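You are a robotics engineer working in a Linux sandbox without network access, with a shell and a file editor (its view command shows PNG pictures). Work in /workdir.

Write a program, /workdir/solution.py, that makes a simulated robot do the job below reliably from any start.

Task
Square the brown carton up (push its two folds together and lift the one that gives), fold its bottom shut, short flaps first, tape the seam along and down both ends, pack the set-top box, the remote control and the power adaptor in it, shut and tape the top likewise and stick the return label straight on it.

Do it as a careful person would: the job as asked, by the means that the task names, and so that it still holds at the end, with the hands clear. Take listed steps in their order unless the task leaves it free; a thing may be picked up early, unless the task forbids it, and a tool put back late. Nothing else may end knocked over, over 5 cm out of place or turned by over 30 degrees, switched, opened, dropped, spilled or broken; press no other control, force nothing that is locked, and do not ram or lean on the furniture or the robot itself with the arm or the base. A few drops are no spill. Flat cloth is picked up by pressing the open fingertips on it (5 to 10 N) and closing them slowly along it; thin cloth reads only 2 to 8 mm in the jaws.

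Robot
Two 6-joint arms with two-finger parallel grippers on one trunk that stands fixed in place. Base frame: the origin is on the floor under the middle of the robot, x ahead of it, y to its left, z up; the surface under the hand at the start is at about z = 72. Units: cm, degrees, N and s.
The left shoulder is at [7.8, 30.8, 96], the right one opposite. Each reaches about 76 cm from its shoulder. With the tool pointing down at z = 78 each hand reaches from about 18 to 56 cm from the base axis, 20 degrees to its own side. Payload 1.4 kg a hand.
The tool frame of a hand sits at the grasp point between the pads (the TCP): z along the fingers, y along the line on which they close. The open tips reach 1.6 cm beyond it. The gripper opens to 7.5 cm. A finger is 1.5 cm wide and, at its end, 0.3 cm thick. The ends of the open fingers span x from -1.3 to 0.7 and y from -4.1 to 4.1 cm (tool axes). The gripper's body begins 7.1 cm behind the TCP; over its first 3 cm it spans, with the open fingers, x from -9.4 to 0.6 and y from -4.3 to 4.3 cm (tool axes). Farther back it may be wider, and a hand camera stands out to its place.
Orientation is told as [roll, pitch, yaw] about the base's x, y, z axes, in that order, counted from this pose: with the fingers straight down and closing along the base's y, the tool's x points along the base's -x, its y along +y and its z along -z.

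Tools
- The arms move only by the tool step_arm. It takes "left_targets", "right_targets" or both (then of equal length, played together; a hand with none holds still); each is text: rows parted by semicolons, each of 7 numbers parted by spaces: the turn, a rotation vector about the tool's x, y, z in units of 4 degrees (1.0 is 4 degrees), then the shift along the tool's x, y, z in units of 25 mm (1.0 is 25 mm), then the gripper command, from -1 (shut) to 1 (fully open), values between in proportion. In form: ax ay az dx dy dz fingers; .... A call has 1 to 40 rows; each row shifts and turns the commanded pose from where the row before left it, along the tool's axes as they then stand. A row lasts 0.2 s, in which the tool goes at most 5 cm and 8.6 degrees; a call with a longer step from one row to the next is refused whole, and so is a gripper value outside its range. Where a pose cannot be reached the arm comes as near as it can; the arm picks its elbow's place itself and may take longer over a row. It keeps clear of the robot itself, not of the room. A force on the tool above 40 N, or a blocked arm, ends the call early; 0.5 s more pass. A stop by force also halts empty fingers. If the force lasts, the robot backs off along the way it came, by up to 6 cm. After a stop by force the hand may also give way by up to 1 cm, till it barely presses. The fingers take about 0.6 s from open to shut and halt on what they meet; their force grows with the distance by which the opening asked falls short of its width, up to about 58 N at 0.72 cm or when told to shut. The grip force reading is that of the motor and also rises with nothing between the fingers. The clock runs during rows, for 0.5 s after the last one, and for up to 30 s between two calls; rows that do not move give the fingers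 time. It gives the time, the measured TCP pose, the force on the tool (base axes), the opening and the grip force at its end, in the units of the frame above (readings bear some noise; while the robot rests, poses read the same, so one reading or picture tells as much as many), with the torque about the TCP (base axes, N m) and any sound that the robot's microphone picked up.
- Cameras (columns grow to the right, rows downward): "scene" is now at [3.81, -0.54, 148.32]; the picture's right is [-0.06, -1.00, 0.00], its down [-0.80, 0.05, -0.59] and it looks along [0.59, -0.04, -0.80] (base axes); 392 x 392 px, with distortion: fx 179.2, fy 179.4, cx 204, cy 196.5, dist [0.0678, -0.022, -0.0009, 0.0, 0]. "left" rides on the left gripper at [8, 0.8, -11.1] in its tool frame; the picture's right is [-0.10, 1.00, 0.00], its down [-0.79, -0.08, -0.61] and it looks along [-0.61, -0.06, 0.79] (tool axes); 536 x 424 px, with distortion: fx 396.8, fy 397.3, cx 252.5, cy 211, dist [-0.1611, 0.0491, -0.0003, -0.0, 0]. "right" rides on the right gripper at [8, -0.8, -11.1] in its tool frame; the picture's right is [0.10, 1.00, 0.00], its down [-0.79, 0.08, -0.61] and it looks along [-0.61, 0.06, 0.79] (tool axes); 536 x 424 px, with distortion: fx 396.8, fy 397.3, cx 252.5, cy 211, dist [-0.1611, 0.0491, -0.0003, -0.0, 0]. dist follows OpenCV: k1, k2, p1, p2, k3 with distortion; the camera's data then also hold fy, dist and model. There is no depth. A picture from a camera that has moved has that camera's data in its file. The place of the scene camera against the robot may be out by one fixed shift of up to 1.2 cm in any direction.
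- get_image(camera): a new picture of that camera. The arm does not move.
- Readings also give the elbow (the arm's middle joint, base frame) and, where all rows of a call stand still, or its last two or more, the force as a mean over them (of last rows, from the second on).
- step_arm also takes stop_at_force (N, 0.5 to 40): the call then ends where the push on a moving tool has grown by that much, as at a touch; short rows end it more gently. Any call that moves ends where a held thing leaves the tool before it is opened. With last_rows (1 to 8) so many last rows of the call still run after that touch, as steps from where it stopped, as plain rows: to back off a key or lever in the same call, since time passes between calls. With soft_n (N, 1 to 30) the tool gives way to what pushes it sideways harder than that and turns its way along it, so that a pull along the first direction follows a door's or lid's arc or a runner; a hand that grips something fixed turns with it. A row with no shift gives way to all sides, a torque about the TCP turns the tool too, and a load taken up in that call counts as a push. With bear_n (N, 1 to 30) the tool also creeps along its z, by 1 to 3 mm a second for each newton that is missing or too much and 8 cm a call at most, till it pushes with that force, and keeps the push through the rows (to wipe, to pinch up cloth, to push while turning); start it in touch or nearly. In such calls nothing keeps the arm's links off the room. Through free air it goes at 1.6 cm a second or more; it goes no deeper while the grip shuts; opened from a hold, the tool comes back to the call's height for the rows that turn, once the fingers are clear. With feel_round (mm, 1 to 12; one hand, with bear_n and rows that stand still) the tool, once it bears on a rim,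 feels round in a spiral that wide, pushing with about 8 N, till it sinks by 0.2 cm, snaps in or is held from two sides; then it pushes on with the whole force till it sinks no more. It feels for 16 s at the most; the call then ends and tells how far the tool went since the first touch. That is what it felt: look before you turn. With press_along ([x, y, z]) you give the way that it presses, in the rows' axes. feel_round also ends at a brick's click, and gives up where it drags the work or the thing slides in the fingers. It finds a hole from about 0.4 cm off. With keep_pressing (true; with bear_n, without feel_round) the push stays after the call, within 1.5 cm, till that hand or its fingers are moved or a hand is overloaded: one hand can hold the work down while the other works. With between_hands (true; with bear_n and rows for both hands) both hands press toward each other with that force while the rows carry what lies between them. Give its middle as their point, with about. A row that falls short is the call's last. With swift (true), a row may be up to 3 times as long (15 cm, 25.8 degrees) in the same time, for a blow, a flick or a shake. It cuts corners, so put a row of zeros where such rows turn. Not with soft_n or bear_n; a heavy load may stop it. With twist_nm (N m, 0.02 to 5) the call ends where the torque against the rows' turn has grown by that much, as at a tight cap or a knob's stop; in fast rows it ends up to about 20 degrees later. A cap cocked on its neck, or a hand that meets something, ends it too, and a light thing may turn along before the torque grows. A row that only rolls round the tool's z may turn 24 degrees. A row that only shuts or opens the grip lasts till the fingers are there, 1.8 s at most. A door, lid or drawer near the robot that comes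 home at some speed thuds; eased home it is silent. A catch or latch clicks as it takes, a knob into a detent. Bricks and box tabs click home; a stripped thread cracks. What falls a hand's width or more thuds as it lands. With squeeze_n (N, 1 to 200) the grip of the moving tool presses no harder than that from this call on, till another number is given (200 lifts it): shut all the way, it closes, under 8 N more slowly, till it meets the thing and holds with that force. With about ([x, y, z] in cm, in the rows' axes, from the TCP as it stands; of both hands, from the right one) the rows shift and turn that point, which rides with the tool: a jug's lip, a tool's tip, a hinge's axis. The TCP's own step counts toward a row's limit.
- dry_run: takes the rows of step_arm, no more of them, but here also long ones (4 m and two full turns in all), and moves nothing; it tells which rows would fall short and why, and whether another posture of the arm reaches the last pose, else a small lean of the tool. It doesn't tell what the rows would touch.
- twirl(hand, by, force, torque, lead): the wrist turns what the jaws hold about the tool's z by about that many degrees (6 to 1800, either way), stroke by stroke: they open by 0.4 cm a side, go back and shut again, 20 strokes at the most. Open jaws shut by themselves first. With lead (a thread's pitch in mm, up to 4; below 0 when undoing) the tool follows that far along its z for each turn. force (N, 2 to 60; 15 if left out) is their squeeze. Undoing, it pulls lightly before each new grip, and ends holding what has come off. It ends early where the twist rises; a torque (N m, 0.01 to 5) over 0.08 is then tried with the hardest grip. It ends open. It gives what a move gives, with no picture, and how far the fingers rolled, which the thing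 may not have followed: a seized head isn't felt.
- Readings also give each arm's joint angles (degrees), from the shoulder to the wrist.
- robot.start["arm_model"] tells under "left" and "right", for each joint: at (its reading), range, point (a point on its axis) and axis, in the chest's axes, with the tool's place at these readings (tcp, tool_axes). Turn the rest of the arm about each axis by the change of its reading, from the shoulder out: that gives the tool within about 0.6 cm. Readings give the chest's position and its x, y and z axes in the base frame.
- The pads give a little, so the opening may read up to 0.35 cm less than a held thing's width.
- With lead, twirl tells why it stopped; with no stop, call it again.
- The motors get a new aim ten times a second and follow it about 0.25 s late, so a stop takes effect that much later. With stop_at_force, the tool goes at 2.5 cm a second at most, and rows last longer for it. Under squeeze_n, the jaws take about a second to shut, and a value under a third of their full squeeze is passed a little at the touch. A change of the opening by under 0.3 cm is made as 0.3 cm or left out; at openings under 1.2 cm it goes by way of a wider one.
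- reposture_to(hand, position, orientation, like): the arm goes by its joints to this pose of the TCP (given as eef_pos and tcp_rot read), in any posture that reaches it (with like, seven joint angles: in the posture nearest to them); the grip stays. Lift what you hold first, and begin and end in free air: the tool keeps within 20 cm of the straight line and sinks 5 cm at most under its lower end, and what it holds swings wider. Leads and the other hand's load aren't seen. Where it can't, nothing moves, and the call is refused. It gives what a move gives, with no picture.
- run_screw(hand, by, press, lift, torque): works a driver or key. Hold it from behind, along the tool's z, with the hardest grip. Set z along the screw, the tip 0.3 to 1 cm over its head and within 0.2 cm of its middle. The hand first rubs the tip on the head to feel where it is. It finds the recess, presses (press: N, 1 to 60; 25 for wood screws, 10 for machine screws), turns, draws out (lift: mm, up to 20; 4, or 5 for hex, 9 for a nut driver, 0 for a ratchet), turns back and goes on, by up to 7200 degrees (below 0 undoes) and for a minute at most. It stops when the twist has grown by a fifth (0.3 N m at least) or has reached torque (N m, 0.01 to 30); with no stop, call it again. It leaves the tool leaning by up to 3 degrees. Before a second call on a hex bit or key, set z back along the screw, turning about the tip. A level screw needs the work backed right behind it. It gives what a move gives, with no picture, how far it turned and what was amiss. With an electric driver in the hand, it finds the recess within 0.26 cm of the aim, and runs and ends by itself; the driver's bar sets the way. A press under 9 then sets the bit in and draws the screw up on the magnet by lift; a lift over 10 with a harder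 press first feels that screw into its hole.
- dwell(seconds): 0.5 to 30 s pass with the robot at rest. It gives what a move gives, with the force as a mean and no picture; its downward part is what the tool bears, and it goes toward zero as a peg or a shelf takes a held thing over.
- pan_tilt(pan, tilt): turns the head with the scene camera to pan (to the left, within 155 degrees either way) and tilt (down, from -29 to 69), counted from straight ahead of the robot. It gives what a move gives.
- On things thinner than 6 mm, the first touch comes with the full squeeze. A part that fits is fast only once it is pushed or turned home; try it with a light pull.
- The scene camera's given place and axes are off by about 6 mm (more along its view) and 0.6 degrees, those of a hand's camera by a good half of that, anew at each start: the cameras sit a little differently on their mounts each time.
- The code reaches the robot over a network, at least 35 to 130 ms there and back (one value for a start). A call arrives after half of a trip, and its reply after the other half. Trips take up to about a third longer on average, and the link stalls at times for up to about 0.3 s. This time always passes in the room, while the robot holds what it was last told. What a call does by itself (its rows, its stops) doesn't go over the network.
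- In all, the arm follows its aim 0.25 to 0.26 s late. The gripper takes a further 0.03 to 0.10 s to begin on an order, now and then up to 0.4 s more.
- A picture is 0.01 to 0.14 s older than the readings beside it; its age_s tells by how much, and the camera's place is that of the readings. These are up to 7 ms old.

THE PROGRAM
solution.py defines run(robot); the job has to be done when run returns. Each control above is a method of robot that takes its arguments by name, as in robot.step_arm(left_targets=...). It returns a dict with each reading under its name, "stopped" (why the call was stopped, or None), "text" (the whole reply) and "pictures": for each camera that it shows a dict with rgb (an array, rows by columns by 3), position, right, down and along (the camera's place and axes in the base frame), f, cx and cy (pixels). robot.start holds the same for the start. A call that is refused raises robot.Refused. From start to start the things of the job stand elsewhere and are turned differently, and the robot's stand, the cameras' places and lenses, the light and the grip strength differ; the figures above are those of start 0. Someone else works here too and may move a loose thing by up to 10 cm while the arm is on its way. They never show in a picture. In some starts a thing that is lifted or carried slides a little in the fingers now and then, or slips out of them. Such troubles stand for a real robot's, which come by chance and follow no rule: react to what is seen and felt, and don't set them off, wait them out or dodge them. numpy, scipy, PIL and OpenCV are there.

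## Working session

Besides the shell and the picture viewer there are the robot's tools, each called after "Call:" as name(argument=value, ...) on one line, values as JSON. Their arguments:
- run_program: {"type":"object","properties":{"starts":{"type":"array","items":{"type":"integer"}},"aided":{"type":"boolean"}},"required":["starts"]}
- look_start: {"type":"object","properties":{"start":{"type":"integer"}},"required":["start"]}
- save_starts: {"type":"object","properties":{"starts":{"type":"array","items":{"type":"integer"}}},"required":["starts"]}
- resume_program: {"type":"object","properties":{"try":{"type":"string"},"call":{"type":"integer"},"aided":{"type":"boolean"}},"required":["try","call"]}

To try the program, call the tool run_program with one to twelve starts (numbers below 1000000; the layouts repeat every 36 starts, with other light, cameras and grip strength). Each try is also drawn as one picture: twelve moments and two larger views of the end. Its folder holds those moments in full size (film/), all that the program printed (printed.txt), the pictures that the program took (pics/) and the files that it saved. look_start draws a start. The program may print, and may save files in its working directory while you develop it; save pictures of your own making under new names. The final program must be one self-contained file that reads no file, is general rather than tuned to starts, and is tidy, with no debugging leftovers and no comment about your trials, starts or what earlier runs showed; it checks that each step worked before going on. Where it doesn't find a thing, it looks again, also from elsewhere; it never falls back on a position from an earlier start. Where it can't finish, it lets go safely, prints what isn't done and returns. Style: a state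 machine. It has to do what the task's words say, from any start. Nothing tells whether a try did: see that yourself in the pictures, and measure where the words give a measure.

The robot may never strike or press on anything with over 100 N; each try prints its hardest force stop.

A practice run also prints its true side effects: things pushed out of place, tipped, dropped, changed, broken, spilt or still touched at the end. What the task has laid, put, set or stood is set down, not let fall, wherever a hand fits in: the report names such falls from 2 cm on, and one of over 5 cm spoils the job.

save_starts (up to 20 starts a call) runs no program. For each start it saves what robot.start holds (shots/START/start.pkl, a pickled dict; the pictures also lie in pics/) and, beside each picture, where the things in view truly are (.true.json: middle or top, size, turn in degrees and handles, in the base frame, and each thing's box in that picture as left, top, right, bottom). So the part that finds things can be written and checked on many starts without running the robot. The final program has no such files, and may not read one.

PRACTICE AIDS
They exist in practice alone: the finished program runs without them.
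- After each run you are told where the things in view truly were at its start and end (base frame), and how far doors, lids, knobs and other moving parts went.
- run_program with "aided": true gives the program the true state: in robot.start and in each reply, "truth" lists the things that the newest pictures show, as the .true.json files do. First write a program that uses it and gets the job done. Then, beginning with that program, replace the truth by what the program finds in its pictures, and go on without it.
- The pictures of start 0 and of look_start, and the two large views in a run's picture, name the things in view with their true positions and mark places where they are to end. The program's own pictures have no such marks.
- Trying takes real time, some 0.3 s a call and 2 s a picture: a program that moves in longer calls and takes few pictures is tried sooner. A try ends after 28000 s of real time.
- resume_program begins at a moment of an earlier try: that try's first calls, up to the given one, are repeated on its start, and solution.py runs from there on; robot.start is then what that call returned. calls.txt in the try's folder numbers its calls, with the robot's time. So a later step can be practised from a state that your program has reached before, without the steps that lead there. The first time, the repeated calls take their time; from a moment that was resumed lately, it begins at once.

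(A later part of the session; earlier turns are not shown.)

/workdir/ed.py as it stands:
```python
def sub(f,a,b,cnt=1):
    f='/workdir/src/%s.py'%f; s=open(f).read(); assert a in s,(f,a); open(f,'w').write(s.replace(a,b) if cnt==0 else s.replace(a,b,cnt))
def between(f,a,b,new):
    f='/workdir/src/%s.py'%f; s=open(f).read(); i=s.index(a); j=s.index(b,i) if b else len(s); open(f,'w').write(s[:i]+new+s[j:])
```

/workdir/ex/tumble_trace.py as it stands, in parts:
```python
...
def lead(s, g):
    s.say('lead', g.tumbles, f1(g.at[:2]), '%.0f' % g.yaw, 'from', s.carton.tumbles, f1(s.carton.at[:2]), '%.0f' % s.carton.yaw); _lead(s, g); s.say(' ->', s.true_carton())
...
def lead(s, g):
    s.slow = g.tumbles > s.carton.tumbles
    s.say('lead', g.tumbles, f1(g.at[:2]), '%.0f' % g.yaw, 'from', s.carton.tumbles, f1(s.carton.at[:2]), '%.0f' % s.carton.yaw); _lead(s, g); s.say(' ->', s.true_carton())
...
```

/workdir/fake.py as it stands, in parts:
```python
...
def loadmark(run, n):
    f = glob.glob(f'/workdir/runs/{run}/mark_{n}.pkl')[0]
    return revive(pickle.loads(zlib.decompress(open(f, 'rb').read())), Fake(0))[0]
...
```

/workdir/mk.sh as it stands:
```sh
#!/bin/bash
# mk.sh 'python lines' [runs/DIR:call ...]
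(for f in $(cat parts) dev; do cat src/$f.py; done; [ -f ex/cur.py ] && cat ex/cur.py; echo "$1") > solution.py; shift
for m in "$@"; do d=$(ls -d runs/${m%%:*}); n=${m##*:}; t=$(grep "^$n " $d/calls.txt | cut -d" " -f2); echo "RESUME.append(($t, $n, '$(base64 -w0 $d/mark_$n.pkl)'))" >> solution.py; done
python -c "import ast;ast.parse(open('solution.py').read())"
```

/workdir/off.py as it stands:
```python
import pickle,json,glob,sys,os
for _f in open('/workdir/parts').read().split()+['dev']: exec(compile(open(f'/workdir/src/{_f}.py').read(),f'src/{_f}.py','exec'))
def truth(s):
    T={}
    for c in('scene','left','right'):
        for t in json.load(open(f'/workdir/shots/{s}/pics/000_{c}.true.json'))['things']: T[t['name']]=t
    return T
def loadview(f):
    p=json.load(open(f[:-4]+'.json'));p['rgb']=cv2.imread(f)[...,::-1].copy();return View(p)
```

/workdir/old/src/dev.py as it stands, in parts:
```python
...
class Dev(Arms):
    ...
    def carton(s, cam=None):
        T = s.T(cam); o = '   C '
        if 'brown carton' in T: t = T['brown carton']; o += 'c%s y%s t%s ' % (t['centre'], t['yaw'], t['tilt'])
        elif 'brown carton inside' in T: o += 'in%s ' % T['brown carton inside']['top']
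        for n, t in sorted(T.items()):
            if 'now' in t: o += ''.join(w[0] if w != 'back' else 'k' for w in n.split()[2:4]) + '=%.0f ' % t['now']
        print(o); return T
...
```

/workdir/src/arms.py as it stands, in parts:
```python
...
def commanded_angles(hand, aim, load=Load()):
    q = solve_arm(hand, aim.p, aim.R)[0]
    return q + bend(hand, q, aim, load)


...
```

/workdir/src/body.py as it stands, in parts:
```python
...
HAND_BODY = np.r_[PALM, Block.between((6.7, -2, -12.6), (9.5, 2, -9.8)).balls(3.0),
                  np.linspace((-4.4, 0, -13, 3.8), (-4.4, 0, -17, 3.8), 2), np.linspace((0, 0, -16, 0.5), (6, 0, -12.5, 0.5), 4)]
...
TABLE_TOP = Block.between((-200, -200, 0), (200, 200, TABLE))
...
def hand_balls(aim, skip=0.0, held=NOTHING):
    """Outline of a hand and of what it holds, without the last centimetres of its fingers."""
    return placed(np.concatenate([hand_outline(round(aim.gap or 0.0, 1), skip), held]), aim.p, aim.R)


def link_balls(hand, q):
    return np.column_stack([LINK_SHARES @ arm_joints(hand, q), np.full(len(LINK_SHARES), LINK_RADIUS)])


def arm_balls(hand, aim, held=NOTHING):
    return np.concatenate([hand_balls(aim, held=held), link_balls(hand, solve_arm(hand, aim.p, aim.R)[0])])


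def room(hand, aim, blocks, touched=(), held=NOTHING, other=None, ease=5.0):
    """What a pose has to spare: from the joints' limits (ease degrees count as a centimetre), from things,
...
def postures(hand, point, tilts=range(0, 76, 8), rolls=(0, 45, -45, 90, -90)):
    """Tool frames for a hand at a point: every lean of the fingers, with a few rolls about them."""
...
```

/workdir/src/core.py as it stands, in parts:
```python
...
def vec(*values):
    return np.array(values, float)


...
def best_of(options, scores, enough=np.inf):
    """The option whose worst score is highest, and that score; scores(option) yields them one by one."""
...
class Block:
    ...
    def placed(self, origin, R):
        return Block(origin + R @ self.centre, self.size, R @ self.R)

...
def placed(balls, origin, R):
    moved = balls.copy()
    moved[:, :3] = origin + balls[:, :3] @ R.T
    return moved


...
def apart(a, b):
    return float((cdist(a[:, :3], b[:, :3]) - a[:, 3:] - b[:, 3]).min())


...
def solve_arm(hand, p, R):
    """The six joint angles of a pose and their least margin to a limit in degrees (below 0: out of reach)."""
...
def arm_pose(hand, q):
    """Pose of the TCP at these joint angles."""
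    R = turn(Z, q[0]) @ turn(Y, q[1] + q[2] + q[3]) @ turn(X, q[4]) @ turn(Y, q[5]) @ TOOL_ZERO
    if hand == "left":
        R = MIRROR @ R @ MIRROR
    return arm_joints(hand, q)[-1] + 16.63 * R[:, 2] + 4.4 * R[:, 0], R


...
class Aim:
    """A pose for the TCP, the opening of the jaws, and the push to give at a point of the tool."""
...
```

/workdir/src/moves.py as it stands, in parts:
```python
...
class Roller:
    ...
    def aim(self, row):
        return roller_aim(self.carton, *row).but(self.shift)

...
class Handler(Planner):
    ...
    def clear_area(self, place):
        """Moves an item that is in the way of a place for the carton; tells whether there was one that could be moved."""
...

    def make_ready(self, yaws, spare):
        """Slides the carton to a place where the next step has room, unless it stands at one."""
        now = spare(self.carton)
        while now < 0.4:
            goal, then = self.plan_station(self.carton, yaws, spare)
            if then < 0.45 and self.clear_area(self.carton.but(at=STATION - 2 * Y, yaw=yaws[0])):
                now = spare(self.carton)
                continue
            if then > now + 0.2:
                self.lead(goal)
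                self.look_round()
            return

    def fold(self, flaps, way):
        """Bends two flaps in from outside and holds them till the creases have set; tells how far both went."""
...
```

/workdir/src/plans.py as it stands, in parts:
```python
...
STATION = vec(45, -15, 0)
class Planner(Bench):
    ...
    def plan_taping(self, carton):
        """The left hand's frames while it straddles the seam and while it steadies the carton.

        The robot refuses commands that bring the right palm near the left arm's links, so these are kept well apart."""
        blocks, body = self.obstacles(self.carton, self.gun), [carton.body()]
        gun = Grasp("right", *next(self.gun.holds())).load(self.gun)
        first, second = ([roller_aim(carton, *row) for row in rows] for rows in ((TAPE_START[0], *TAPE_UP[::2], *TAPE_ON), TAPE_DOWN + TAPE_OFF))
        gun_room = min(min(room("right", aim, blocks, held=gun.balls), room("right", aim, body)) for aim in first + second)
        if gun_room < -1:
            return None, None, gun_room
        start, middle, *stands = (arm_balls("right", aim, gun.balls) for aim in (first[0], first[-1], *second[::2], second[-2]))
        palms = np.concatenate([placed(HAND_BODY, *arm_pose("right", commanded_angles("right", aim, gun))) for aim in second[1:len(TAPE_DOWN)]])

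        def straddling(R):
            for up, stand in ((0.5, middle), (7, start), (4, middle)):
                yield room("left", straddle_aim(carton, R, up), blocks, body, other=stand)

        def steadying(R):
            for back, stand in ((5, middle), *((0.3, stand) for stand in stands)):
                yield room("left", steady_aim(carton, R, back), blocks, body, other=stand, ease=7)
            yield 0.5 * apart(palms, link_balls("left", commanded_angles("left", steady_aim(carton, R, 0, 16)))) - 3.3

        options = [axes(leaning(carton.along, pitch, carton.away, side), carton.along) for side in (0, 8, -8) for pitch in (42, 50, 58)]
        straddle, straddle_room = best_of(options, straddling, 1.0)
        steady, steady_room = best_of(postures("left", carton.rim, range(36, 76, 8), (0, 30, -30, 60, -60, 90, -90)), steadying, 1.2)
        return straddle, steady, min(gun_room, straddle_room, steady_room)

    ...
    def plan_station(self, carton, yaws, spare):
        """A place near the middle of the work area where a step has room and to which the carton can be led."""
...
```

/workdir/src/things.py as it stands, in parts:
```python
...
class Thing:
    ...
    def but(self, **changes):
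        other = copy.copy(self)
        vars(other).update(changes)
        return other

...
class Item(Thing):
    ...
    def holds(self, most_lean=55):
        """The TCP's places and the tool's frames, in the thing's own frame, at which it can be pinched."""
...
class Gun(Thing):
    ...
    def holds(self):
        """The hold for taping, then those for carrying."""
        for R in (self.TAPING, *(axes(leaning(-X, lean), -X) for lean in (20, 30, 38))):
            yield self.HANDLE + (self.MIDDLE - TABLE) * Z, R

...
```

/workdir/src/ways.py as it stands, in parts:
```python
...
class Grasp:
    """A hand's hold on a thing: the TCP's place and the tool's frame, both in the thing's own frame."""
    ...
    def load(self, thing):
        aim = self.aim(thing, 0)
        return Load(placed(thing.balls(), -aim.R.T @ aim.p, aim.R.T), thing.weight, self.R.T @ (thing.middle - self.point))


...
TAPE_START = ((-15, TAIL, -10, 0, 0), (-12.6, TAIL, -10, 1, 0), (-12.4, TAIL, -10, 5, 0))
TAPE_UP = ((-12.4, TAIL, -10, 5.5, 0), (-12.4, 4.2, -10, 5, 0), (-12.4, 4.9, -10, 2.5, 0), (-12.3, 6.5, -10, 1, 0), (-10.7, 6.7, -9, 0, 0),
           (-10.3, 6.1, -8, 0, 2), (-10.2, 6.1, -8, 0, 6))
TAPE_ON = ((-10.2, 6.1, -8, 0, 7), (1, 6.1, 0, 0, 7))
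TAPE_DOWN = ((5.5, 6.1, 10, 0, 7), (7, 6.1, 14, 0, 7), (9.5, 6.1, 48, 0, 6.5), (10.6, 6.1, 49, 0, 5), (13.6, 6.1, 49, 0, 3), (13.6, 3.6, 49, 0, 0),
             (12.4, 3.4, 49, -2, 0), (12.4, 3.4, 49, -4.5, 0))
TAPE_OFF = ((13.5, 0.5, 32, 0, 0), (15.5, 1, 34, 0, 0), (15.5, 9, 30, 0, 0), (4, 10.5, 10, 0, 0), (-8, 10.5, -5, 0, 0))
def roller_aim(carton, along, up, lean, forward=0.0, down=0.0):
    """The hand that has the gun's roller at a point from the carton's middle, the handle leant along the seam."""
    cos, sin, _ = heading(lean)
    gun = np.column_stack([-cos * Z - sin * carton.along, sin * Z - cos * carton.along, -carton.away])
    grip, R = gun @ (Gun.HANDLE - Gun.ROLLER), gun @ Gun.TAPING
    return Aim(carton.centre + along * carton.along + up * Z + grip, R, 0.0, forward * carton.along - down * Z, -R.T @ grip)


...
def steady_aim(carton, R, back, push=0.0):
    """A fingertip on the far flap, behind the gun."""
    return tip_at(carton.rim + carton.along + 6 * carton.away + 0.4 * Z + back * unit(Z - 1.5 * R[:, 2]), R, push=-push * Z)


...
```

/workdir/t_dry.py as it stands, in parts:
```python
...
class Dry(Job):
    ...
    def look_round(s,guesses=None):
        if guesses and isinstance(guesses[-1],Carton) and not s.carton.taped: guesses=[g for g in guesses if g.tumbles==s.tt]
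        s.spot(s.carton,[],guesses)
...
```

```bash
cd /workdir && cat src/core.py | sed -n 1,238p
```

```text
"""Erects, fills, tapes and labels a carton with two soft arms. Units: cm, degrees, N."""
import collections
import copy
import functools
import itertools
import math

import cv2
import numpy as np
from scipy.optimize import least_squares
from scipy.sparse.csgraph import dijkstra
from scipy.spatial.distance import cdist
from scipy.spatial.transform import Rotation

# ---------------------------------------------------------------- geometry

X, Y, Z = np.eye(3)
DOWN = np.diag([-1.0, 1.0, -1.0])
TABLE = 72.0


class Trouble(Exception):
    """A step did not come out as it should."""


def vec(*values):
    return np.array(values, float)


def norm(v):
    return math.sqrt(np.dot(v, v))


def unit(v):
    return np.asarray(v, float) / (norm(v) + 1e-12)


def level(v, z=0.0):
    return vec(v[0], v[1], z)


def wrap(angle, period=360.0):
    return (angle + period / 2) % period - period / 2


def heading(angle):
    return vec(math.cos(math.radians(angle)), math.sin(math.radians(angle)), 0)


def bearing(v):
    return math.degrees(math.atan2(v[1], v[0]))


def from_rotvec(v):
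    return cv2.Rodrigues(np.radians(v))[0]


def rotvec(R):
    return np.degrees(Rotation.from_matrix(R).as_rotvec())


def turn(axis, angle):
    return from_rotvec(unit(axis) * angle)


def axes(z, x):
    """Tool frame with the fingers along z and the camera's side towards x."""
    z = unit(z)
    x = unit(np.asarray(x, float) - np.dot(x, z) * z)
    return np.column_stack([x, np.cross(z, x), z])


def leaning(out, angle, side=X, side_angle=0.0):
    """The way of fingers that point down, with the wrist leant towards out and towards side."""
    return unit(-Z - math.tan(math.radians(angle)) * out - math.tan(math.radians(side_angle)) * side)


def best_of(options, scores, enough=np.inf):
    """The option whose worst score is highest, and that score; scores(option) yields them one by one."""
    best, top = None, -np.inf
    for option in options:
        worst = np.inf
        for score in scores(option):
            worst = min(worst, score)
            if worst <= top:
                break
        if worst > top:
            best, top = option, worst
            if top >= enough:
                break
    return best, top


class Block:
    """A box in the room: its middle, axes and size."""

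    CORNERS = np.array(list(itertools.product((-0.5, 0.5), repeat=3)))
    FACES = [(0, 1, 3, 2), (4, 5, 7, 6), (0, 1, 5, 4), (2, 3, 7, 6), (0, 2, 6, 4), (1, 3, 7, 5)]

    def __init__(self, centre, size, R=np.eye(3)):
        self.centre, self.size, self.R = np.asarray(centre, float), np.asarray(size, float), R
        self.planes = np.column_stack([R.T, -R.T @ self.centre])

    @classmethod
    def between(cls, low, high):
        return cls(np.add(low, high) / 2, np.subtract(high, low))

    @property
    def yaw(self):
        return bearing(self.R[:, 0])

    def placed(self, origin, R):
        return Block(origin + R @ self.centre, self.size, R @ self.R)

    def faces(self):
        return (self.centre + (self.CORNERS * self.size) @ self.R.T)[self.FACES, :]

    def balls(self, step=2.0):
        """Points on the faces, as balls of no radius."""
        grid = np.array(list(itertools.product(*[np.linspace(-0.5, 0.5, max(2, round(s / step) + 1)) for s in self.size])))
        points = self.centre + (grid[np.abs(grid).max(1) > 0.499] * self.size) @ self.R.T
        return np.c_[points, np.zeros(len(points))]


def gaps(balls, blocks):
    """How far each ball (x, y, z, radius) lies outside each block."""
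    x, y, z = (np.abs(np.array([block.planes for block in blocks]) @ np.vstack([balls[:, :3].T, np.ones(len(balls))]))
               - np.array([block.size for block in blocks])[..., None] / 2).transpose(1, 0, 2)
    inside = np.maximum(np.maximum(x, y), z)
    return np.where(inside < 0, inside, np.sqrt(np.maximum(x, 0) ** 2 + np.maximum(y, 0) ** 2 + np.maximum(z, 0) ** 2)) - balls[:, 3]


def placed(balls, origin, R):
    moved = balls.copy()
    moved[:, :3] = origin + balls[:, :3] @ R.T
    return moved


def clearance(balls, blocks):
    return float(gaps(balls, blocks).min()) if len(blocks) else 99.0


def apart(a, b):
    return float((cdist(a[:, :3], b[:, :3]) - a[:, 3:] - b[:, 3]).min())


# ---------------------------------------------------------------- the arms' build

SIDE = {"left": 1.0, "right": -1.0}
OTHER = {"left": "right", "right": "left"}
LIMITS = np.array([[-148, 173], [-88, 118], [2, 175], [-88, 88], [2, 178], [-118, 118]], float)
SHOULDER = vec(6, -30, 96)
MIRROR = np.diag([1.0, -1.0, 1.0])
TOOL_ZERO = np.array([[1.0, 0, 0], [0, 0, 1], [0, -1, 0]])
UPPER_ARM, FOREARM, WRIST = 26.4, math.hypot(6.0, 24.5), 7.4
FOREARM_BEND = math.degrees(math.atan2(6.0, 24.5))
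TIP = vec(-0.3, 0, 1.6)


def shoulder(hand):
    return SHOULDER * (1, -SIDE[hand], 1)


def solve_arm(hand, p, R):
    """The six joint angles of a pose and their least margin to a limit in degrees (below 0: out of reach)."""
    if hand == "left":
        p, R = MIRROR @ p, MIRROR @ R @ MIRROR
    w = p - 16.63 * R[:, 2] - 4.4 * R[:, 0] - SHOULDER
    swing = math.atan2(w[1], w[0])
    c, s = math.cos(swing), math.sin(swing)
    M = np.array([[c, s, 0], [-s, c, 0], [0, 0, 1]]) @ R @ TOOL_ZERO.T
    pitch = math.atan2(M[0, 1], M[2, 1])
    r, h = math.hypot(w[0], w[1]) - 2.0 - WRIST * math.sin(pitch), w[2] - WRIST * math.cos(pitch)
    d = math.hypot(r, h)
    bend = math.acos(max(-1.0, min(1.0, (d * d - UPPER_ARM ** 2 - FOREARM ** 2) / (2 * UPPER_ARM * FOREARM))))
    lift = math.degrees(math.atan2(r, h) - math.atan2(FOREARM * math.sin(bend), UPPER_ARM + FOREARM * math.cos(bend)))
    elbow = math.degrees(bend) + FOREARM_BEND
    q = vec(math.degrees(swing), lift, elbow, wrap(math.degrees(pitch) - lift - elbow),
            math.degrees(math.acos(max(-1.0, min(1.0, M[1, 1])))), math.degrees(math.atan2(M[1, 0], -M[1, 2])))
    return q, float(min((q - LIMITS[:, 0]).min(), (LIMITS[:, 1] - q).min(), 6.0 * (UPPER_ARM + FOREARM - d)))


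def arm_joints(hand, q):
    """Where the shoulder, the elbow, its outer corner and the two wrist joints lie."""
    swing, a, b, c = np.radians((q[0], q[1], q[1] + q[2], q[1] + q[2] + q[3]))
    r, h = np.cumsum([(2.0, 0.0), (UPPER_ARM * math.sin(a), UPPER_ARM * math.cos(a)), (-6 * math.cos(b), 6 * math.sin(b)),
                      (24.5 * math.sin(b), 24.5 * math.cos(b)), (WRIST * math.sin(c), WRIST * math.cos(c))], 0).T
    return shoulder(hand) + np.column_stack([r * math.cos(swing), -SIDE[hand] * r * math.sin(swing), h])


def arm_pose(hand, q):
    """Pose of the TCP at these joint angles."""
    R = turn(Z, q[0]) @ turn(Y, q[1] + q[2] + q[3]) @ turn(X, q[4]) @ turn(Y, q[5]) @ TOOL_ZERO
    if hand == "left":
        R = MIRROR @ R @ MIRROR
    return arm_joints(hand, q)[-1] + 16.63 * R[:, 2] + 4.4 * R[:, 0], R


def jacobian(hand, q):
    """Shift (cm) and turn (degrees) of the TCP for each degree of each joint."""
    p, R = arm_pose(hand, q)
    moved = [arm_pose(hand, q + 0.01 * e) for e in np.eye(6)]
    return np.array([np.r_[p2 - p, rotvec(R2 @ R.T)] for p2, R2 in moved]).T / 0.01


class Aim:
    """A pose for the TCP, the opening of the jaws, and the push to give at a point of the tool."""

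    def __init__(self, p, R, gap=None, push=(0, 0, 0), at=TIP):
        self.p, self.R, self.gap = np.asarray(p, float), R, gap
        self.push, self.at = np.asarray(push, float), np.asarray(at, float)

    @property
    def tip(self):
        return self.p + self.R @ TIP

    @property
    def point(self):
        return self.p + self.R @ self.at

    def but(self, shift=(0, 0, 0), gap=None, push=None):
        return Aim(self.p + shift, self.R, self.gap if gap is None else gap, self.push if push is None else push, self.at)

    def slack(self, shift=(0, 0, 0), gap=None):
        return self.but(shift, gap, (0, 0, 0))

    def towards(self, other, share):
        R = self.R @ from_rotvec(share * rotvec(self.R.T @ other.R))
        p = (1 - share) * (self.p + self.R @ other.at) + share * other.point - R @ other.at
        return Aim(p, R, other.gap, (1 - share) * self.push + share * other.push, other.at)


def tip_at(point, R, gap=0.0, push=(0, 0, 0)):
    return Aim(np.asarray(point, float) - R @ TIP, R, gap, push)


def margin(hand, aim):
    return solve_arm(hand, aim.p, aim.R)[1]
```

```bash
cd /workdir && cat fake.py | head -60; cat src/dev.py; ls runs/141_start*/mark_* | tr '\n' ' ' | sed 's/runs\/141_//g'
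```

```text
from off import *
class Fake:
    """ideal arms; pictures replayed from a run folder"""
    class Refused(Exception): pass
    def __init__(s, start, folder=None):
        s.start = pickle.load(open(f'/workdir/shots/{start}/start.pkl', 'rb')); s.r = dict(s.start); s.r['stopped'] = None; s.r['text'] = ''; s.t = 0
        s.pics = sorted(glob.glob(f'{folder}/pics/*.png'))[3:] if folder else []
        s.pose = {h: (vec(*s.r[h + '_eef_pos']), Rotation.from_euler('xyz', s.r[h + '_tcp_rot'], degrees=True).as_matrix() @ DOWN) for h in SIDE}; s.width = {h: 0 for h in SIDE}
    def step_arm(s, left_targets=None, right_targets=None, **k):
        for h, t in (('left', left_targets), ('right', right_targets)):
            if not t: continue
            p, R = s.pose[h]
            for row in t.split(';'):
                v = vec(*map(float, row.split())); p = p + R @ v[3:6] * 2.5; R = R @ from_rotvec(v[:3] * 4)
            s.pose[h] = p, R; s.r[h + '_eef_pos'] = list(p); s.r[h + '_tcp_rot'] = list(to_rpy(R)); s.r[h + '_opening'] = max(s.width[h], (v[6] + 1) * 3.75)
        s.t += 0.5 + 0.2 * len((left_targets or right_targets).split(';')); s.r['t'] = s.t
        return dict(s.r)
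    def pan_tilt(s, **k): return dict(s.r)
    def dwell(s, seconds): s.t += seconds; return dict(s.r)
    def get_image(s, camera):
        f = s.pics.pop(0); assert camera in f, (camera, f)
        p = json.load(open(f[:-4] + '.json')); p['rgb'] = cv2.imread(f)[..., ::-1].copy()
        return dict(s.r, pictures={camera: p})
def drawn(v, faces, scale=1.0, pts=None, flip=False):
    im = cv2.resize(np.clip(v.rgb[..., ::-1] * 150 * (.5 + .5 * v.open[..., None]), 0, 255).astype(np.uint8), None, fx=scale, fy=scale, interpolation=cv2.INTER_CUBIC if scale > 1 else cv2.INTER_AREA)
    for q in v.project(faces): cv2.polylines(im, [np.round(((np.clip(q, -2000, 2000) + .5) * scale - .5) * 16).astype(np.int32)], True, (0, 255, 255), 1, cv2.LINE_AA, 4)
    return im[::-1, ::-1].copy() if flip else im
def sheetpng(ims, cols, out='/workdir/v/a.png'):
    H = max(i.shape[0] for i in ims); W = max(i.shape[1] for i in ims); ims = [cv2.copyMakeBorder(i, 0, H - i.shape[0], 0, W - i.shape[1], 0) for i in ims]
    while len(ims) % cols: ims.append(ims[0] * 0)
    cv2.imwrite(out, np.vstack([np.hstack(ims[i:i + cols]) for i in range(0, len(ims), cols)]))
def world(s, C=None):
    d = pickle.load(open('/workdir/layouts.pkl', 'rb'))[s]; b = (C or Planner)(Fake(s)); tb = b.table = object.__new__(Table)
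    tb.front, tb.left = d['front'], d['left']; tb.back, tb.right = tb.front + 68, tb.left - 87
    tb.leaflet = Block.between((0, d['ly'] - 46, 0), (24, d['ly'], 32)).placed(vec(d['lx'], 0, TABLE), turn(Y, 28))
    b.carton = FlatCarton(*d['flat']); b.gun = Gun(*d['blue tape gun']); b.feeder = Feeder(d['return label'][0], d['return label'][1] + 90)
    b.items = [C(*d[C.name]) for C in (SetTopBox, Remote, Adaptor)]
    for t in b.things(): t.known = True
    return b
def loadmark(run, n):
    f = glob.glob(f'/workdir/runs/{run}/mark_{n}.pkl')[0]
    return revive(pickle.loads(zlib.decompress(open(f, 'rb').read())), Fake(0))[0]
def runview(job, f, rest=True):
    """a picture of a run as the program saw it (arms at rest masked)"""
    cam = f.split('_')[-1][:-4]; v = loadview(f); E = job.eyes
    v.at, v.R = E.place(cam, E.told(cam, v), E.fix[cam], job.arms.offset.get(cam))
    if cam == 'scene' and rest: v = v.without(sum((arm_parts(h, rest_aim(h)) for h in SIDE), []), .9)
    v.balance(E.colour[cam]); return v
def closeviews(job, fs, gap=0.0):
    """pictures taken together, the arms masked where their own cameras say they are"""
    E=job.eyes; cams=[f.split('_')[-1][:-4] for f in fs]; vs=[loadview(f) for f in fs]; aims={h:rest_aim(h) for h in SIDE}
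    for c,v in zip(cams,vs):
        if c!='scene': aims[c]=Aim(*arm_pose(c,E.told(c,v)+job.arms.offset[c]),gap)
    out=[]
    for c,v in zip(cams,vs):
        v.at,v.R=E.place(c,E.told(c,v),E.fix[c],job.arms.offset.get(c))
        for h in SIDE:
            parts=arm_parts(h,aims[h]); v=v.without(parts[:3],.35) if h==c else v.without(parts,.9)
        v.balance(E.colour[c]); out.append(v)
    return out


import pickle, base64, time, io, zlib
np.set_printoptions(precision=2, suppress=True, linewidth=200)
def f1(v): return ' '.join('%.1f' % x for x in np.ravel(v))
def to_rpy(R): return Rotation.from_matrix(R @ DOWN).as_euler("xyz", degrees=True)
def frame(T):
    g = lambda n: T.get('brown carton ' + n if n else 'brown carton')
    u = next(vec(*g(n)['axis']) * s for n, s in (('back bottom flap', 1), ('front bottom flap', -1), ('back top flap', -1), ('front top flap', 1)) if g(n))
    v = next(-vec(*g(n)['axis']) for n in ('left wall', 'back wall', 'right wall') if g(n))
    u = unit(u); v = unit(v - (v @ u) * u); w = np.cross(u, v)
    cs = [vec(*g(n)['centre']) + o for n, o in (('left wall', 11.15 * u), ('right wall', -11.15 * u)) if g(n)] or [vec(*g(n)['centre']) + o for n, o in (('back wall', -7.7 * w), ('', 7.7 * w)) if g(n)]
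    return np.mean(cs, 0), u, v, w
class Spy:
    def __init__(s, robot, n=0): s.shots = []; s._r, s.n, s.start, s.T, s.log, s.Refused = robot, n, robot.start, {}, [], robot.Refused
    def __getattr__(s, k):
        f = getattr(s._r, k)
        def g(*a, **kw):
            s.n += 1; r = f(*a, **kw)
            if k == 'get_image': s.shots = getattr(s, 'shots', []) + [(kw['camera'], {t['name']: t for t in r.get('truth') or []})]
            if r.get('truth'): s.T = {t['name']: t for t in r['truth']}; s.log.append((s.n, s.T))
            if r.get('stopped'): print('STOP', s.n, r['stopped'].replace('the force on the tool passed its limit','force')[11:].split(' (the read')[0].split(';')[0])
            for l in r.get('text', '').split('\n'):
                if 'out of reach' in l:
                    if s.n > s.__dict__.get('short', -9) + 3: print('#%d' % s.n, l[:5], l.split(': ', 2)[-1][:42], end='; ')
                    s.short = s.n
                elif 'heard' in l and set(l[7:].split(', ')) != {'rip'}: print('#%d' % s.n, l[7:50], end='; ')
            s.last = r
            return r
        return g
class Plain(pickle.Pickler):
    def reducer_override(s, o):
        if isinstance(o, Spy): return str, ('ROBOT',)
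        if type(o).__module__ == Aim.__module__ and not isinstance(o, type) and hasattr(o, '__dict__') and not callable(o): return dict, ({'__cls': type(o).__name__, '__d': o.__dict__},)
        return NotImplemented
def revive(o, robot, seen=None):
    seen = {} if seen is None else seen
    if isinstance(o, str) and o == 'ROBOT': return robot
    if isinstance(o, dict):
        if '__cls' in o:
            if id(o) not in seen:
                seen[id(o)] = x = object.__new__(globals()[o['__cls']]); x.__dict__.update(revive(o['__d'], robot, seen))
                if isinstance(x, Block): x.__init__(x.centre, x.size, x.R)
            return seen[id(o)]
        return {k: revive(v, robot, seen) for k, v in o.items()}
    if isinstance(o, (list, tuple)): return type(o)(revive(v, robot, seen) for v in o)
    return o
RESUME = []; AWAY = True; SPOTS = []
QUIET = ('stow_gun', 'fetch_gun', 'peel', 'stick', 'return_gun'); STOP_AT = None; MOST_TROUBLES = 0; TRACE = SLOW = SHOW = ()
class Dev(Job):
    def let_go(s):
        s.troubles = getattr(s, 'troubles', 0) + 1
        if s.troubles > MOST_TROUBLES: s.say('gave up'); s.gave_up = True; return
        super().let_go()
    def views(s, *hands):
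        vs = super().views(*hands)
        for k, v in enumerate(vs): v.shot = len(s.arms.robot.shots) - len(vs) + k
        return vs
    def best_fit(s, guesses, views, within):
        r = super().best_fit(guesses, views, within)
        if all(hasattr(v, 'shot') for v in views):
            T = {}
            for v in views: T.update(s.arms.robot.shots[v.shot][1])
            rec = dict(n=s.arms.robot.n, state=s.name, guesses=guesses, within=within, found=r[0], quality=r[1], T=T, gauge=s.gauge, table=s.table,
                       views=[(v.shot, v.at, v.R, np.packbits(v.open), s.eyes.colour[s.arms.robot.shots[v.shot][0]]) for v in views])
            b = io.BytesIO(); Plain(b).dump(rec); SPOTS.append(zlib.compress(b.getvalue()))
        return r
    def undone(s): return super().undone()[:1]
    def finish(s):
        pickle.dump((len(getattr(s.arms.robot, 'shots', [])), SPOTS), open('spots.pkl', 'wb'))
        if AWAY:
            try: s.arms.robot.pan_tilt(pan=150, tilt=-20)
            except Exception: pass
    def say(s, *a, **k): print(*a, flush=True, **k)
    def true_carton(s):
        T = s.arms.robot.T
        try: c, u, v, w = frame(T)
        except Exception: return '?'
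        g = lambda n: T.get('brown carton ' + n, {}).get('now')
        sk = g('left wall') or g('right wall') or 180 - (g('back wall') or 180)
        if isinstance(s.carton, FlatCarton):
            if 'brown carton inside' not in T: return 'flat? w%.0f' % sk
            t = T['brown carton inside']; return 'flat e[%s %.1f] w%.0f' % (f1((s.carton.at - vec(*t['top']) - 4.2 * heading(t['yaw'] + 90) - 7.5 * heading(t['yaw']) - s.gauge)[:2]), s.carton.yaw - t['yaw'], sk)
        end = 'bottom' if s.carton.tumbles < 2 else 'top'
        fl = ','.join('-' if g(f'{n} {end} flap') is None else '%.0f' % g(f'{n} {end} flap') for n in ('left', 'right', 'front', 'back'))
        return 'T%d @%.0f,%.0f,%.0f e[%s %.1f] w%.0f/%.0f f%s' % (s.carton.tumbles, *s.carton.at[:2], s.carton.yaw, f1(s.carton.centre - c - s.gauge), wrap(s.carton.yaw - bearing(u), 180), sk, 90 + s.carton.skew, fl)
    def fold(s, flaps, way):
        lag = s.arms.lag; seen = []
        s.arms.lag = lambda h: (seen.append(lag(h)), seen[-1])[1]
        try: r = super().fold(flaps, way)
        finally: del s.arms.lag
        s.say('lag%.1f>%d' % (max(seen), r), end=' '); return r
    def go(s, ways, **o):
        try: super().go(ways, **o)
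        finally:
            if s.name in TRACE:
                last = {h: w[-1] if isinstance(w, list) else w for h, w in ways.items()}
                s.say(s.arms.robot.n, ' | '.join('%s z%.1f d[%s] P[%s] F[%s] r%.0f' % (h[0], s.arms.now(h).tip[2], f1(s.arms.now(h).p + s.arms.now(h).R @ a.at - a.point), ' '.join('%.0f' % x for x in a.push), ' '.join('%.0f' % x for x in s.arms.reply[h + '_force']), norm(rotvec(s.arms.now(h).R @ a.R.T))) for h, a in last.items()))
            if s.name in SHOW: s.arms.robot.get_image(camera='scene'); s.say('   ', s.tilt())
    def through(s, stops, **o):
        if s.name in SLOW:
            for x in stops: s.go(x, **{k: v for k, v in o.items() if k != 'hold'}); s.arms.robot.get_image(camera='scene'); s.say('   ', s.tilt())
        else: super().through(stops, **o)
    def tilt(s):
        try: c, u, v, w = frame(s.arms.robot.T); return 'c[%s] v[%s] %s' % (f1(c + s.gauge), f1(v), s.true_carton().split(' w')[1])
        except Exception: return '?'
    def onlabel(s):
        T = s.arms.robot.T; L = T.get('return label')
        try: c, u, v, w = frame(T); u = u * np.sign(u @ s.carton.along)
        except Exception: return '?'
        return L and 'L[%s] y%.0f t%s' % (f1(np.array([u, np.cross(u, Z), Z]) @ (vec(*L['centre']) - c)), wrap(L['yaw'] - 90 - bearing(u), 180), L.get('tilt'))
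    def inbox(s):
        T = s.arms.robot.T; c = s.carton
        return ' '.join('%s[%s %.0f]' % (t.name[:3], f1(np.array([c.along, c.away, Z]) @ (vec(*T[t.name]['centre']) + s.gauge - level(c.at, TABLE))), wrap(T[t.name]['yaw'] - c.yaw, 180)) for t in s.items if t.name in T and t.floor > TABLE)
    def step(s, state):
        s.name = name = state.__name__; n = s.arms.robot.n
        b = io.BytesIO(); Plain(b).dump((s, name)); open('mark_%d.pkl' % n, 'wb').write(zlib.compress(b.getvalue()))
        s.count[name] = s.count.get(name, 0) + 1
        if getattr(s, 'gave_up', 0) or any(x in (name, (name, s.count[name])) for x in (STOP_AT if isinstance(STOP_AT, list) else [STOP_AT])): return None
        try: return super().step(state)
        except Exception as e:
            import traceback; s.say('CRASH', repr(e)[:200], [(f.name, f.line[:50]) for f in traceback.extract_tb(e.__traceback__)[-3:]])
        finally:
            if name == 'survey' and 'brown carton inside' in s.arms.robot.T:
                t = s.arms.robot.T['brown carton inside']; s.gauge = level(s.carton.at - vec(*t['top']) - 4.2 * heading(t['yaw'] + 90) - 7.5 * heading(t['yaw'])); s.say('gauge', f1(s.gauge[:2]))
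            elif s.arms.robot.T and name == 'pack': s.say('%d pack:' % n, s.true_carton(), s.inbox())
            elif s.arms.robot.T and name == 'press': s.say('%d press:' % n, s.onlabel())
            elif s.arms.robot.T and name in QUIET: s.say('%d %s;' % (n, name), end=' ')
            elif s.arms.robot.T: s.say('%d %s:' % (n, name), s.true_carton())
            else: s.say('%d %s' % (n, name), end='; ')
def run(robot):
    spy = Spy(robot)
    for t, n, blob in RESUME:
        if abs(robot.start['t'] - t) < 0.3 or len(RESUME) == 1:
            spy.n = n; job, name = revive(pickle.loads(zlib.decompress(base64.b64decode(blob))), spy); job.arms.reply = robot.start; job.count = {}; job.troubles = 0; job.visits = collections.Counter()
            job.run(getattr(job, name)); return job.finish()
    job = Dev(spy); job.gauge = np.zeros(3); job.count = {}
    job.run(job.survey); job.finish()
start10/mark_0.pkl start10/mark_126.pkl start10/mark_165.pkl start10/mark_42.pkl start10/mark_84.pkl start2/mark_0.pkl start2/mark_110.pkl start2/mark_111.pkl start2/mark_137.pkl start2/mark_163.pkl start2/mark_202.pkl start2/mark_282.pkl start2/mark_337.pkl start2/mark_390.pkl start2/mark_40.pkl start2/mark_435.pkl start2/mark_62.pkl start2/mark_74.pkl start2/mark_76.pkl start2/mark_98.pkl start5/mark_0.pkl start5/mark_101.pkl start5/mark_115.pkl start5/mark_116.pkl start5/mark_139.pkl start5/mark_165.pkl start5/mark_202.pkl start5/mark_293.pkl start5/mark_304.pkl start5/mark_383.pkl start5/mark_393.pkl start5/mark_40.pkl start5/mark_411.pkl start5/mark_428.pkl start5/mark_430.pkl start5/mark_484.pkl start5/mark_516.pkl start5/mark_582.pkl start5/mark_583.pkl start5/mark_610.pkl start5/mark_63.pkl start5/mark_646.pkl start5/mark_736.pkl start5/mark_745.pkl start5/mark_75.pkl start5/mark_764.pkl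 start5/mark_77.pkl start5/mark_783.pkl start5/mark_800.pkl start5/mark_817.pkl start7/mark_0.pkl start7/mark_125.pkl start7/mark_140.pkl start7/mark_157.pkl start7/mark_165.pkl start7/mark_168.pkl start7/mark_40.pkl start7/mark_64.pkl start7/mark_76.pkl start7/mark_78.pkl start7/mark_96.pkl start8/mark_0.pkl start8/mark_108.pkl start8/mark_121.pkl start8/mark_122.pkl start8/mark_151.pkl start8/mark_175.pkl start8/mark_214.pkl start8/mark_308.pkl start8/mark_317.pkl start8/mark_346.pkl start8/mark_361.pkl start8/mark_363.pkl start8/mark_393.pkl start8/mark_40.pkl start8/mark_410.pkl start8/mark_468.pkl start8/mark_537.pkl start8/mark_538.pkl start8/mark_561.pkl start8/mark_598.pkl start8/mark_67.pkl start8/mark_676.pkl start8/mark_686.pkl start8/mark_699.pkl start8/mark_719.pkl start8/mark_736.pkl start8/mark_79.pkl start8/mark_81.pkl start9/mark_0.pkl start9/mark_100.pkl start9/mark_117.pkl start9/mark_118.pkl start9/mark_142.pkl start9/mark_167.pkl start9/mark_205.pkl start9/mark_292.pkl start9/mark_302.pkl start9/mark_333.pkl start9/mark_350.pkl start9/mark_352.pkl start9/mark_40.pkl start9/mark_406.pkl start9/mark_457.pkl start9/mark_464.pkl start9/mark_471.pkl start9/mark_478.pkl start9/mark_482.pkl start9/mark_61.pkl start9/mark_72.pkl start9/mark_74.pkl 
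```

```bash
cd /workdir && cat > t_palm.py <<'E'
from fake import *
import sys
for m in sys.argv[1:]:
    d, n = m.split(':')
    job = loadmark(d, int(n)); c = job.carton; M = np.array([c.along, c.away, Z])
    a, b, sp = job.plan_taping(c)
    gun = Grasp("right", *next(job.gun.holds())).load(job.gun)
    def dist(R, row, sh, push=16):
        q = commanded_angles("right", roller_aim(c, *row).but(sh*c.away), gun)
        ql = commanded_angles("left", steady_aim(c, R, 0, push))
        P = arm_pose("right", q); L = link_balls("left", ql); H = hand_balls(Aim(*arm_pose("left", ql), 0.0))
        own = hand_balls(Aim(*P, 2.2)); RL = link_balls("right", q)
        return apart(placed(HAND_BODY, *P), L), apart(own, L), apart(own, H), apart(RL, np.r_[L, H])
    print(m, c.at[:2].round(1), '%.0f %.2f' % (c.yaw, sp), 'z', (M @ b[:,2]).round(2), 'x', (M @ b[:,0]).round(2), 'q', solve_arm('left', steady_aim(c,b,0).p, b)[0].round(0))
    for row, sh in (((12.1,6.1,49,0,4),1.6), ((13.6,6.1,49,0,3),0), ((13.6,6.1,49,0,3),2.2), ((13.6,3.6,49,0,0),2.2), ((12.4,0.3,49,-4.5,1),1)):
        print('   ', row, sh, np.round(dist(b,row,sh),1))
E
./mk.sh "" >/dev/null; python t_palm.py 141_start2:202 141_start5:202 141_start5:646 141_start8:214 141_start8:598 141_start9:205
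```

```text
141_start2:202 [ 44.6 -15.1] 138 0.80 z [-0.51 -0.47 -0.72] x [ 0.83 -0.03 -0.56] q [34. 55. 49. 45. 57. -6.]
    (12.1, 6.1, 49, 0, 4) 1.6 [ 9.3  4.7 16.7 15.9]
    (13.6, 6.1, 49, 0, 3) 0 [10.9  6.1 18.3 17.4]
    (13.6, 6.1, 49, 0, 3) 2.2 [ 8.9  4.1 17.4 15.2]
    (13.6, 3.6, 49, 0, 0) 2.2 [ 8.4  4.4 16.5 15. ]
    (12.4, 0.3, 49, -4.5, 1) 1 [ 9.5  7.9 12.8 16.2]
141_start5:202 [ 42.8 -17.4] 133 0.04 z [-0.59 -0.52 -0.62] x [ 0.76 -0.12 -0.64] q [35. 51. 59. 31. 51. -3.]
    (12.1, 6.1, 49, 0, 4) 1.6 [ 8.5  4.7 17.  15.5]
    (13.6, 6.1, 49, 0, 3) 0 [10.1  6.3 19.  16.8]
    (13.6, 6.1, 49, 0, 3) 2.2 [ 8.   4.1 17.8 14.7]
    (13.6, 3.6, 49, 0, 0) 2.2 [ 7.6  4.2 17.  14.5]
    (12.4, 0.3, 49, -4.5, 1) 1 [ 9.8  7.7 13.6 16.2]
141_start5:646 [ 44.4 -15.6] 141 0.04 z [-0.48 -0.5  -0.72] x [ 0.83  0.02 -0.56] q [35. 57. 61. 31. 57. -6.]
    (12.1, 6.1, 49, 0, 4) 1.6 [11.1  7.4 16.7 17.8]
    (13.6, 6.1, 49, 0, 3) 0 [12.4  8.9 18.3 19.3]
    (13.6, 6.1, 49, 0, 3) 2.2 [10.2  7.  17.3 17.1]
    (13.6, 3.6, 49, 0, 0) 2.2 [10.1  7.2 16.3 17.1]
    (12.4, 0.3, 49, -4.5, 1) 1 [12.8 10.2 13.  19.5]Traceback (most recent call last):
  File "/workdir/t_palm.py", line 14, in <module>
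    print(m, c.at[:2].round(1), '%.0f %.2f' % (c.yaw, sp), 'z', (M @ b[:,2]).round(2), 'x', (M @ b[:,0]).round(2), 'q', solve_arm('left', steady_aim(c,b,0).p, b)[0].round(0))
                                                                     ~^^^^^
TypeError: 'NoneType' object is not subscriptable
```

```bash
cd /workdir && cat > t_palm2.py <<'E'
from fake import *
import sys, time
job = loadmark('141_start2', 202)
base = job.carton
blocks = [TABLE_TOP]
gun = Grasp("right", *next(job.gun.holds())).load(job.gun)
def plan(carton, push):
    body=[carton.body()]
    first, second = ([roller_aim(carton, *row) for row in rows] for rows in ((TAPE_START[0], *TAPE_UP[::2], *TAPE_ON), TAPE_DOWN + TAPE_OFF))
    gun_room = min(min(room("right", aim, blocks, held=gun.balls), room("right", aim, body)) for aim in first + second)
    start, middle, *stands = (arm_balls("right", aim, gun.balls) for aim in (first[0], first[-1], *second[::2], second[-2]))
    palms = np.concatenate([placed(HAND_BODY, *arm_pose("right", commanded_angles("right", aim.but(2.2*carton.away), gun))) for aim in second[1:len(TAPE_DOWN)]])
    def steadying(R):
        yield 0.5 * apart(palms, link_balls("left", commanded_angles("left", steady_aim(carton, R, 0, push)))) - 4.5
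        for back, stand in ((5, middle), *((0.3, stand) for stand in stands)):
            yield room("left", steady_aim(carton, R, back), blocks, body, other=stand, ease=7)
    R, sp = best_of(postures("left", carton.rim, range(36, 76, 8), (0, 30, -30, 60, -60, 90, -90)), steadying, 1.5)
    return gun_room, sp, R
for T in (1,3):
  for push in (16, 12):
    print('T',T,'push',push)
    for yaw in (130,136,142):
        row=[]
        for x,y in ((41,-15),(45,-15),(49,-15),(45,-11),(45,-19),(45,-23),(41,-21)):
            c = base.but(at=vec(x,y,0), yaw=yaw, tumbles=T)
            g, sp, R = plan(c, push); row.append('%.1f/%.1f'%(g,sp))
        print('  ', yaw, ' '.join(row))
E
time python t_palm2.py
```

```text
T 1 push 16
   130 -1.1/-0.7 2.5/-0.9 2.5/-1.2 2.5/-2.2 2.5/0.3 2.5/0.5 -1.1/1.2
   136 -2.5/1.1 1.5/0.7 2.5/0.5 1.5/-0.1 1.5/1.2 2.2/1.4 -1.1/1.7
   142 -3.5/1.9 0.5/1.6 2.5/1.3 0.5/1.1 2.0/1.8 -0.5/1.6 0.5/1.9
T 1 push 12
   130 -1.1/-0.7 2.5/-1.0 2.5/-1.3 2.5/-2.3 2.5/0.2 2.5/0.5 -1.1/1.1
   136 -2.5/1.1 1.5/0.6 2.5/0.4 1.5/-0.1 1.5/1.2 2.2/1.4 -1.1/1.8
   142 -3.5/1.9 0.5/1.6 2.5/1.3 0.5/1.1 2.0/1.8 -0.5/1.6 0.5/1.9
T 3 push 16
   130 -1.1/-0.6 2.5/-1.7 2.5/-1.6 2.5/-2.1 2.5/-0.2 2.3/0.2 -1.1/0.6
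   136 -2.5/0.8 1.5/0.2 2.5/-0.1 1.5/-0.6 1.5/1.2 1.2/1.4 -1.1/1.6
   142 -3.5/1.7 0.5/1.7 2.5/1.4 0.5/0.9 1.3/1.9 -0.5/1.9 0.3/1.9
T 3 push 12
   130 -1.1/-0.7 2.5/-1.7 2.5/-1.7 2.5/-2.2 2.5/-0.3 2.3/0.2 -1.1/0.6
   136 -2.5/0.8 1.5/0.2 2.5/-0.2 1.5/-0.7 1.5/1.2 1.2/1.5 -1.1/1.6
   142 -3.5/1.7 0.5/1.8 2.5/1.3 0.5/0.9 1.3/1.9 -0.5/1.9 0.3/1.9
real	1m12.587s
user	1m12.001s
sys	0m0.091s
```

```bash
cd /workdir && cat > /tmp/e.py <<'E'
from ed import *
sub('plans','''commanded_angles("right", aim, gun))) for aim in second[1:len(TAPE_DOWN)]])''','''commanded_angles("right", aim.but(2.2 * carton.away), gun)))
                                for aim in second[1:len(TAPE_DOWN)]])''')
sub('plans','''            for back, stand in ((5, middle), *((0.3, stand) for stand in stands)):
                yield room("left", steady_aim(carton, R, back), blocks, body, other=stand, ease=7)
            yield 0.5 * apart(palms, link_balls("left", commanded_angles("left", steady_aim(carton, R, 0, 16)))) - 3.3
''','''            for back, stand in ((5, middle), *((0.3, stand) for stand in stands)):
                yield room("left", steady_aim(carton, R, back), blocks, body, other=stand, ease=7)
            yield 0.5 * apart(palms, link_balls("left", commanded_angles("left", steady_aim(carton, R, 0, 16)))) - 4.6
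''')
between('moves','    def make_ready','    def fold(','''    def make_ready(self, yaws, spare):
        """Slides the carton to a place where the next step has room, unless it stands at one."""
        for enough in (0.4, 0.2, 0.1, 0.0):
            now = spare(self.carton)
            if now >= enough:
                return
            goal, then = self.plan_station(self.carton, yaws, spare)
            if then >= 0.45 or not self.clear_area(self.carton.but(at=STATION - 3 * Y, yaw=yaws[0])):
                if then < now + 0.2:
                    return
                self.lead(goal)
                self.look_round()

''')
E
python - < /tmp/e.py; grep -v "arm can" runs/141_start7/printed.txt | cut -c1-400; cat ex/tumble_trace.py; grep -v "arm can" runs/141_start9/printed.txt | cut -c1-300 | tail -12;  grep -v "arm can" runs/141_start10/printed.txt | cut -c1-300 | tail
```

```text
gauge 1.2 -1.0
40 stow_gun; 64 make_room: flat e[-0.6 -1.8 4.0] w2
76 make_room: flat e[-0.0 -0.0 -0.7] w2
square: a finger has slipped off its fold
78 square: flat e[0.2 2.8 -3.7] w2
96 square: T0 @51,-14,87 e[0.2 0.1 -0.1 -0.3] w93/94 f-,-0,-,0
125 tumble: ?
tumble: the carton is not between the fingers
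#155 thud, thud; 140 tumble: ?
tumble: the carton is out of reach
157 tumble: ?
tumble: the left hand finds no place to look from
gave up
165 tumble: ?
Not done: shut and tape its bottom
_lead = Dev.lead
def lead(s, g):
    s.say('lead', g.tumbles, f1(g.at[:2]), '%.0f' % g.yaw, 'from', s.carton.tumbles, f1(s.carton.at[:2]), '%.0f' % s.carton.yaw); _lead(s, g); s.say(' ->', s.true_carton())
Dev.lead = lead
def _tilt(s):
    try: c, u, v, w = frame(s.arms.robot.T); c = c + s.gauge
    except Exception: return '?'
    M = np.array([u, v, w]); o = 'c[%s] t%.0f' % (f1(c), math.degrees(math.atan2(-v @ s.carton.away, -v[2])))
    for h in SIDE: o += ' %s[%s] e[%s] F[%s]' % (h[0], f1(M @ (s.arms.now(h).tip - c)), f1(s.arms.now(h).tip - s.arms.aim[h].tip), ' '.join('%.0f' % x for x in s.arms.reply[h + '_force']))
    return o
Dev.tilt = _tilt
def through(s, stops, **o):
    if s.name in SLOW and s.slow and len(stops) >= 2 and norm(stops[-1]["left"].push) > 0:
        for x in stops: s.go(x, **{k: v for k, v in o.items() if k != 'hold'}); s.arms.robot.get_image(camera='scene'); s.say('   ', s.tilt())
    else: Job.through(s, stops, **o)
Dev.through = through
def lead(s, g):
    s.slow = g.tumbles > s.carton.tumbles
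    s.say('lead', g.tumbles, f1(g.at[:2]), '%.0f' % g.yaw, 'from', s.carton.tumbles, f1(s.carton.at[:2]), '%.0f' % s.carton.yaw); _lead(s, g); s.say(' ->', s.true_carton())
Dev.lead = lead
352 pack: T3 @41,-17,87 e[0.5 0.3 0.2 -0.2] w92/90 f-0,-0,-1,1 set[-0.1 -2.6 2.1 1]
406 pack: T3 @41,-17,87 e[0.8 0.2 0.2 -0.3] w92/90 f-0,-0,-1,1 set[0.0 -3.4 2.2 3] rem[0.6 3.5 1.7 2]
pack: the power adaptor is out of reach
457 pack: T3 @41,-17,87 e[0.4 0.3 0.2 -0.5] w92/90 f-,-0,-1,1 set[-0.0 -3.0 2.2 3] rem[0.6 3.8 1.7 2]
pack: the power adaptor is out of reach
464 pack: T3 @41,-17,87 e[0.4 0.4 0.2 -0.5] w92/90 f-,-0,-1,1 set[-0.1 -3.1 2.2 3] rem[0.6 3.8 1.7 2]
pack: the power adaptor is out of reach
471 pack: T3 @41,-17,87 e[0.4 0.4 0.2 -0.6] w92/90 f-,-0,-1,1 set[-0.0 -3.1 2.2 3] rem[0.6 3.8 1.7 2]
pack: the power adaptor is out of reach
gave up
478 pack: T3 @41,-17,87 e[0.4 0.3 0.2 -0.6] w92/90 f-,-0,-1,1 set[-0.0 -3.0 2.2 3] rem[0.6 3.9 1.7 2]
Not done: pack the power adaptor
survey: the cameras do not agree
gauge -0.5 0.0
survey: the cameras do not agree
gauge -0.5 0.0
survey: the cameras do not agree
gauge -0.5 -0.0
survey: the cameras do not agree
gave up
gauge -0.5 0.0
Not done: square the carton up
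```

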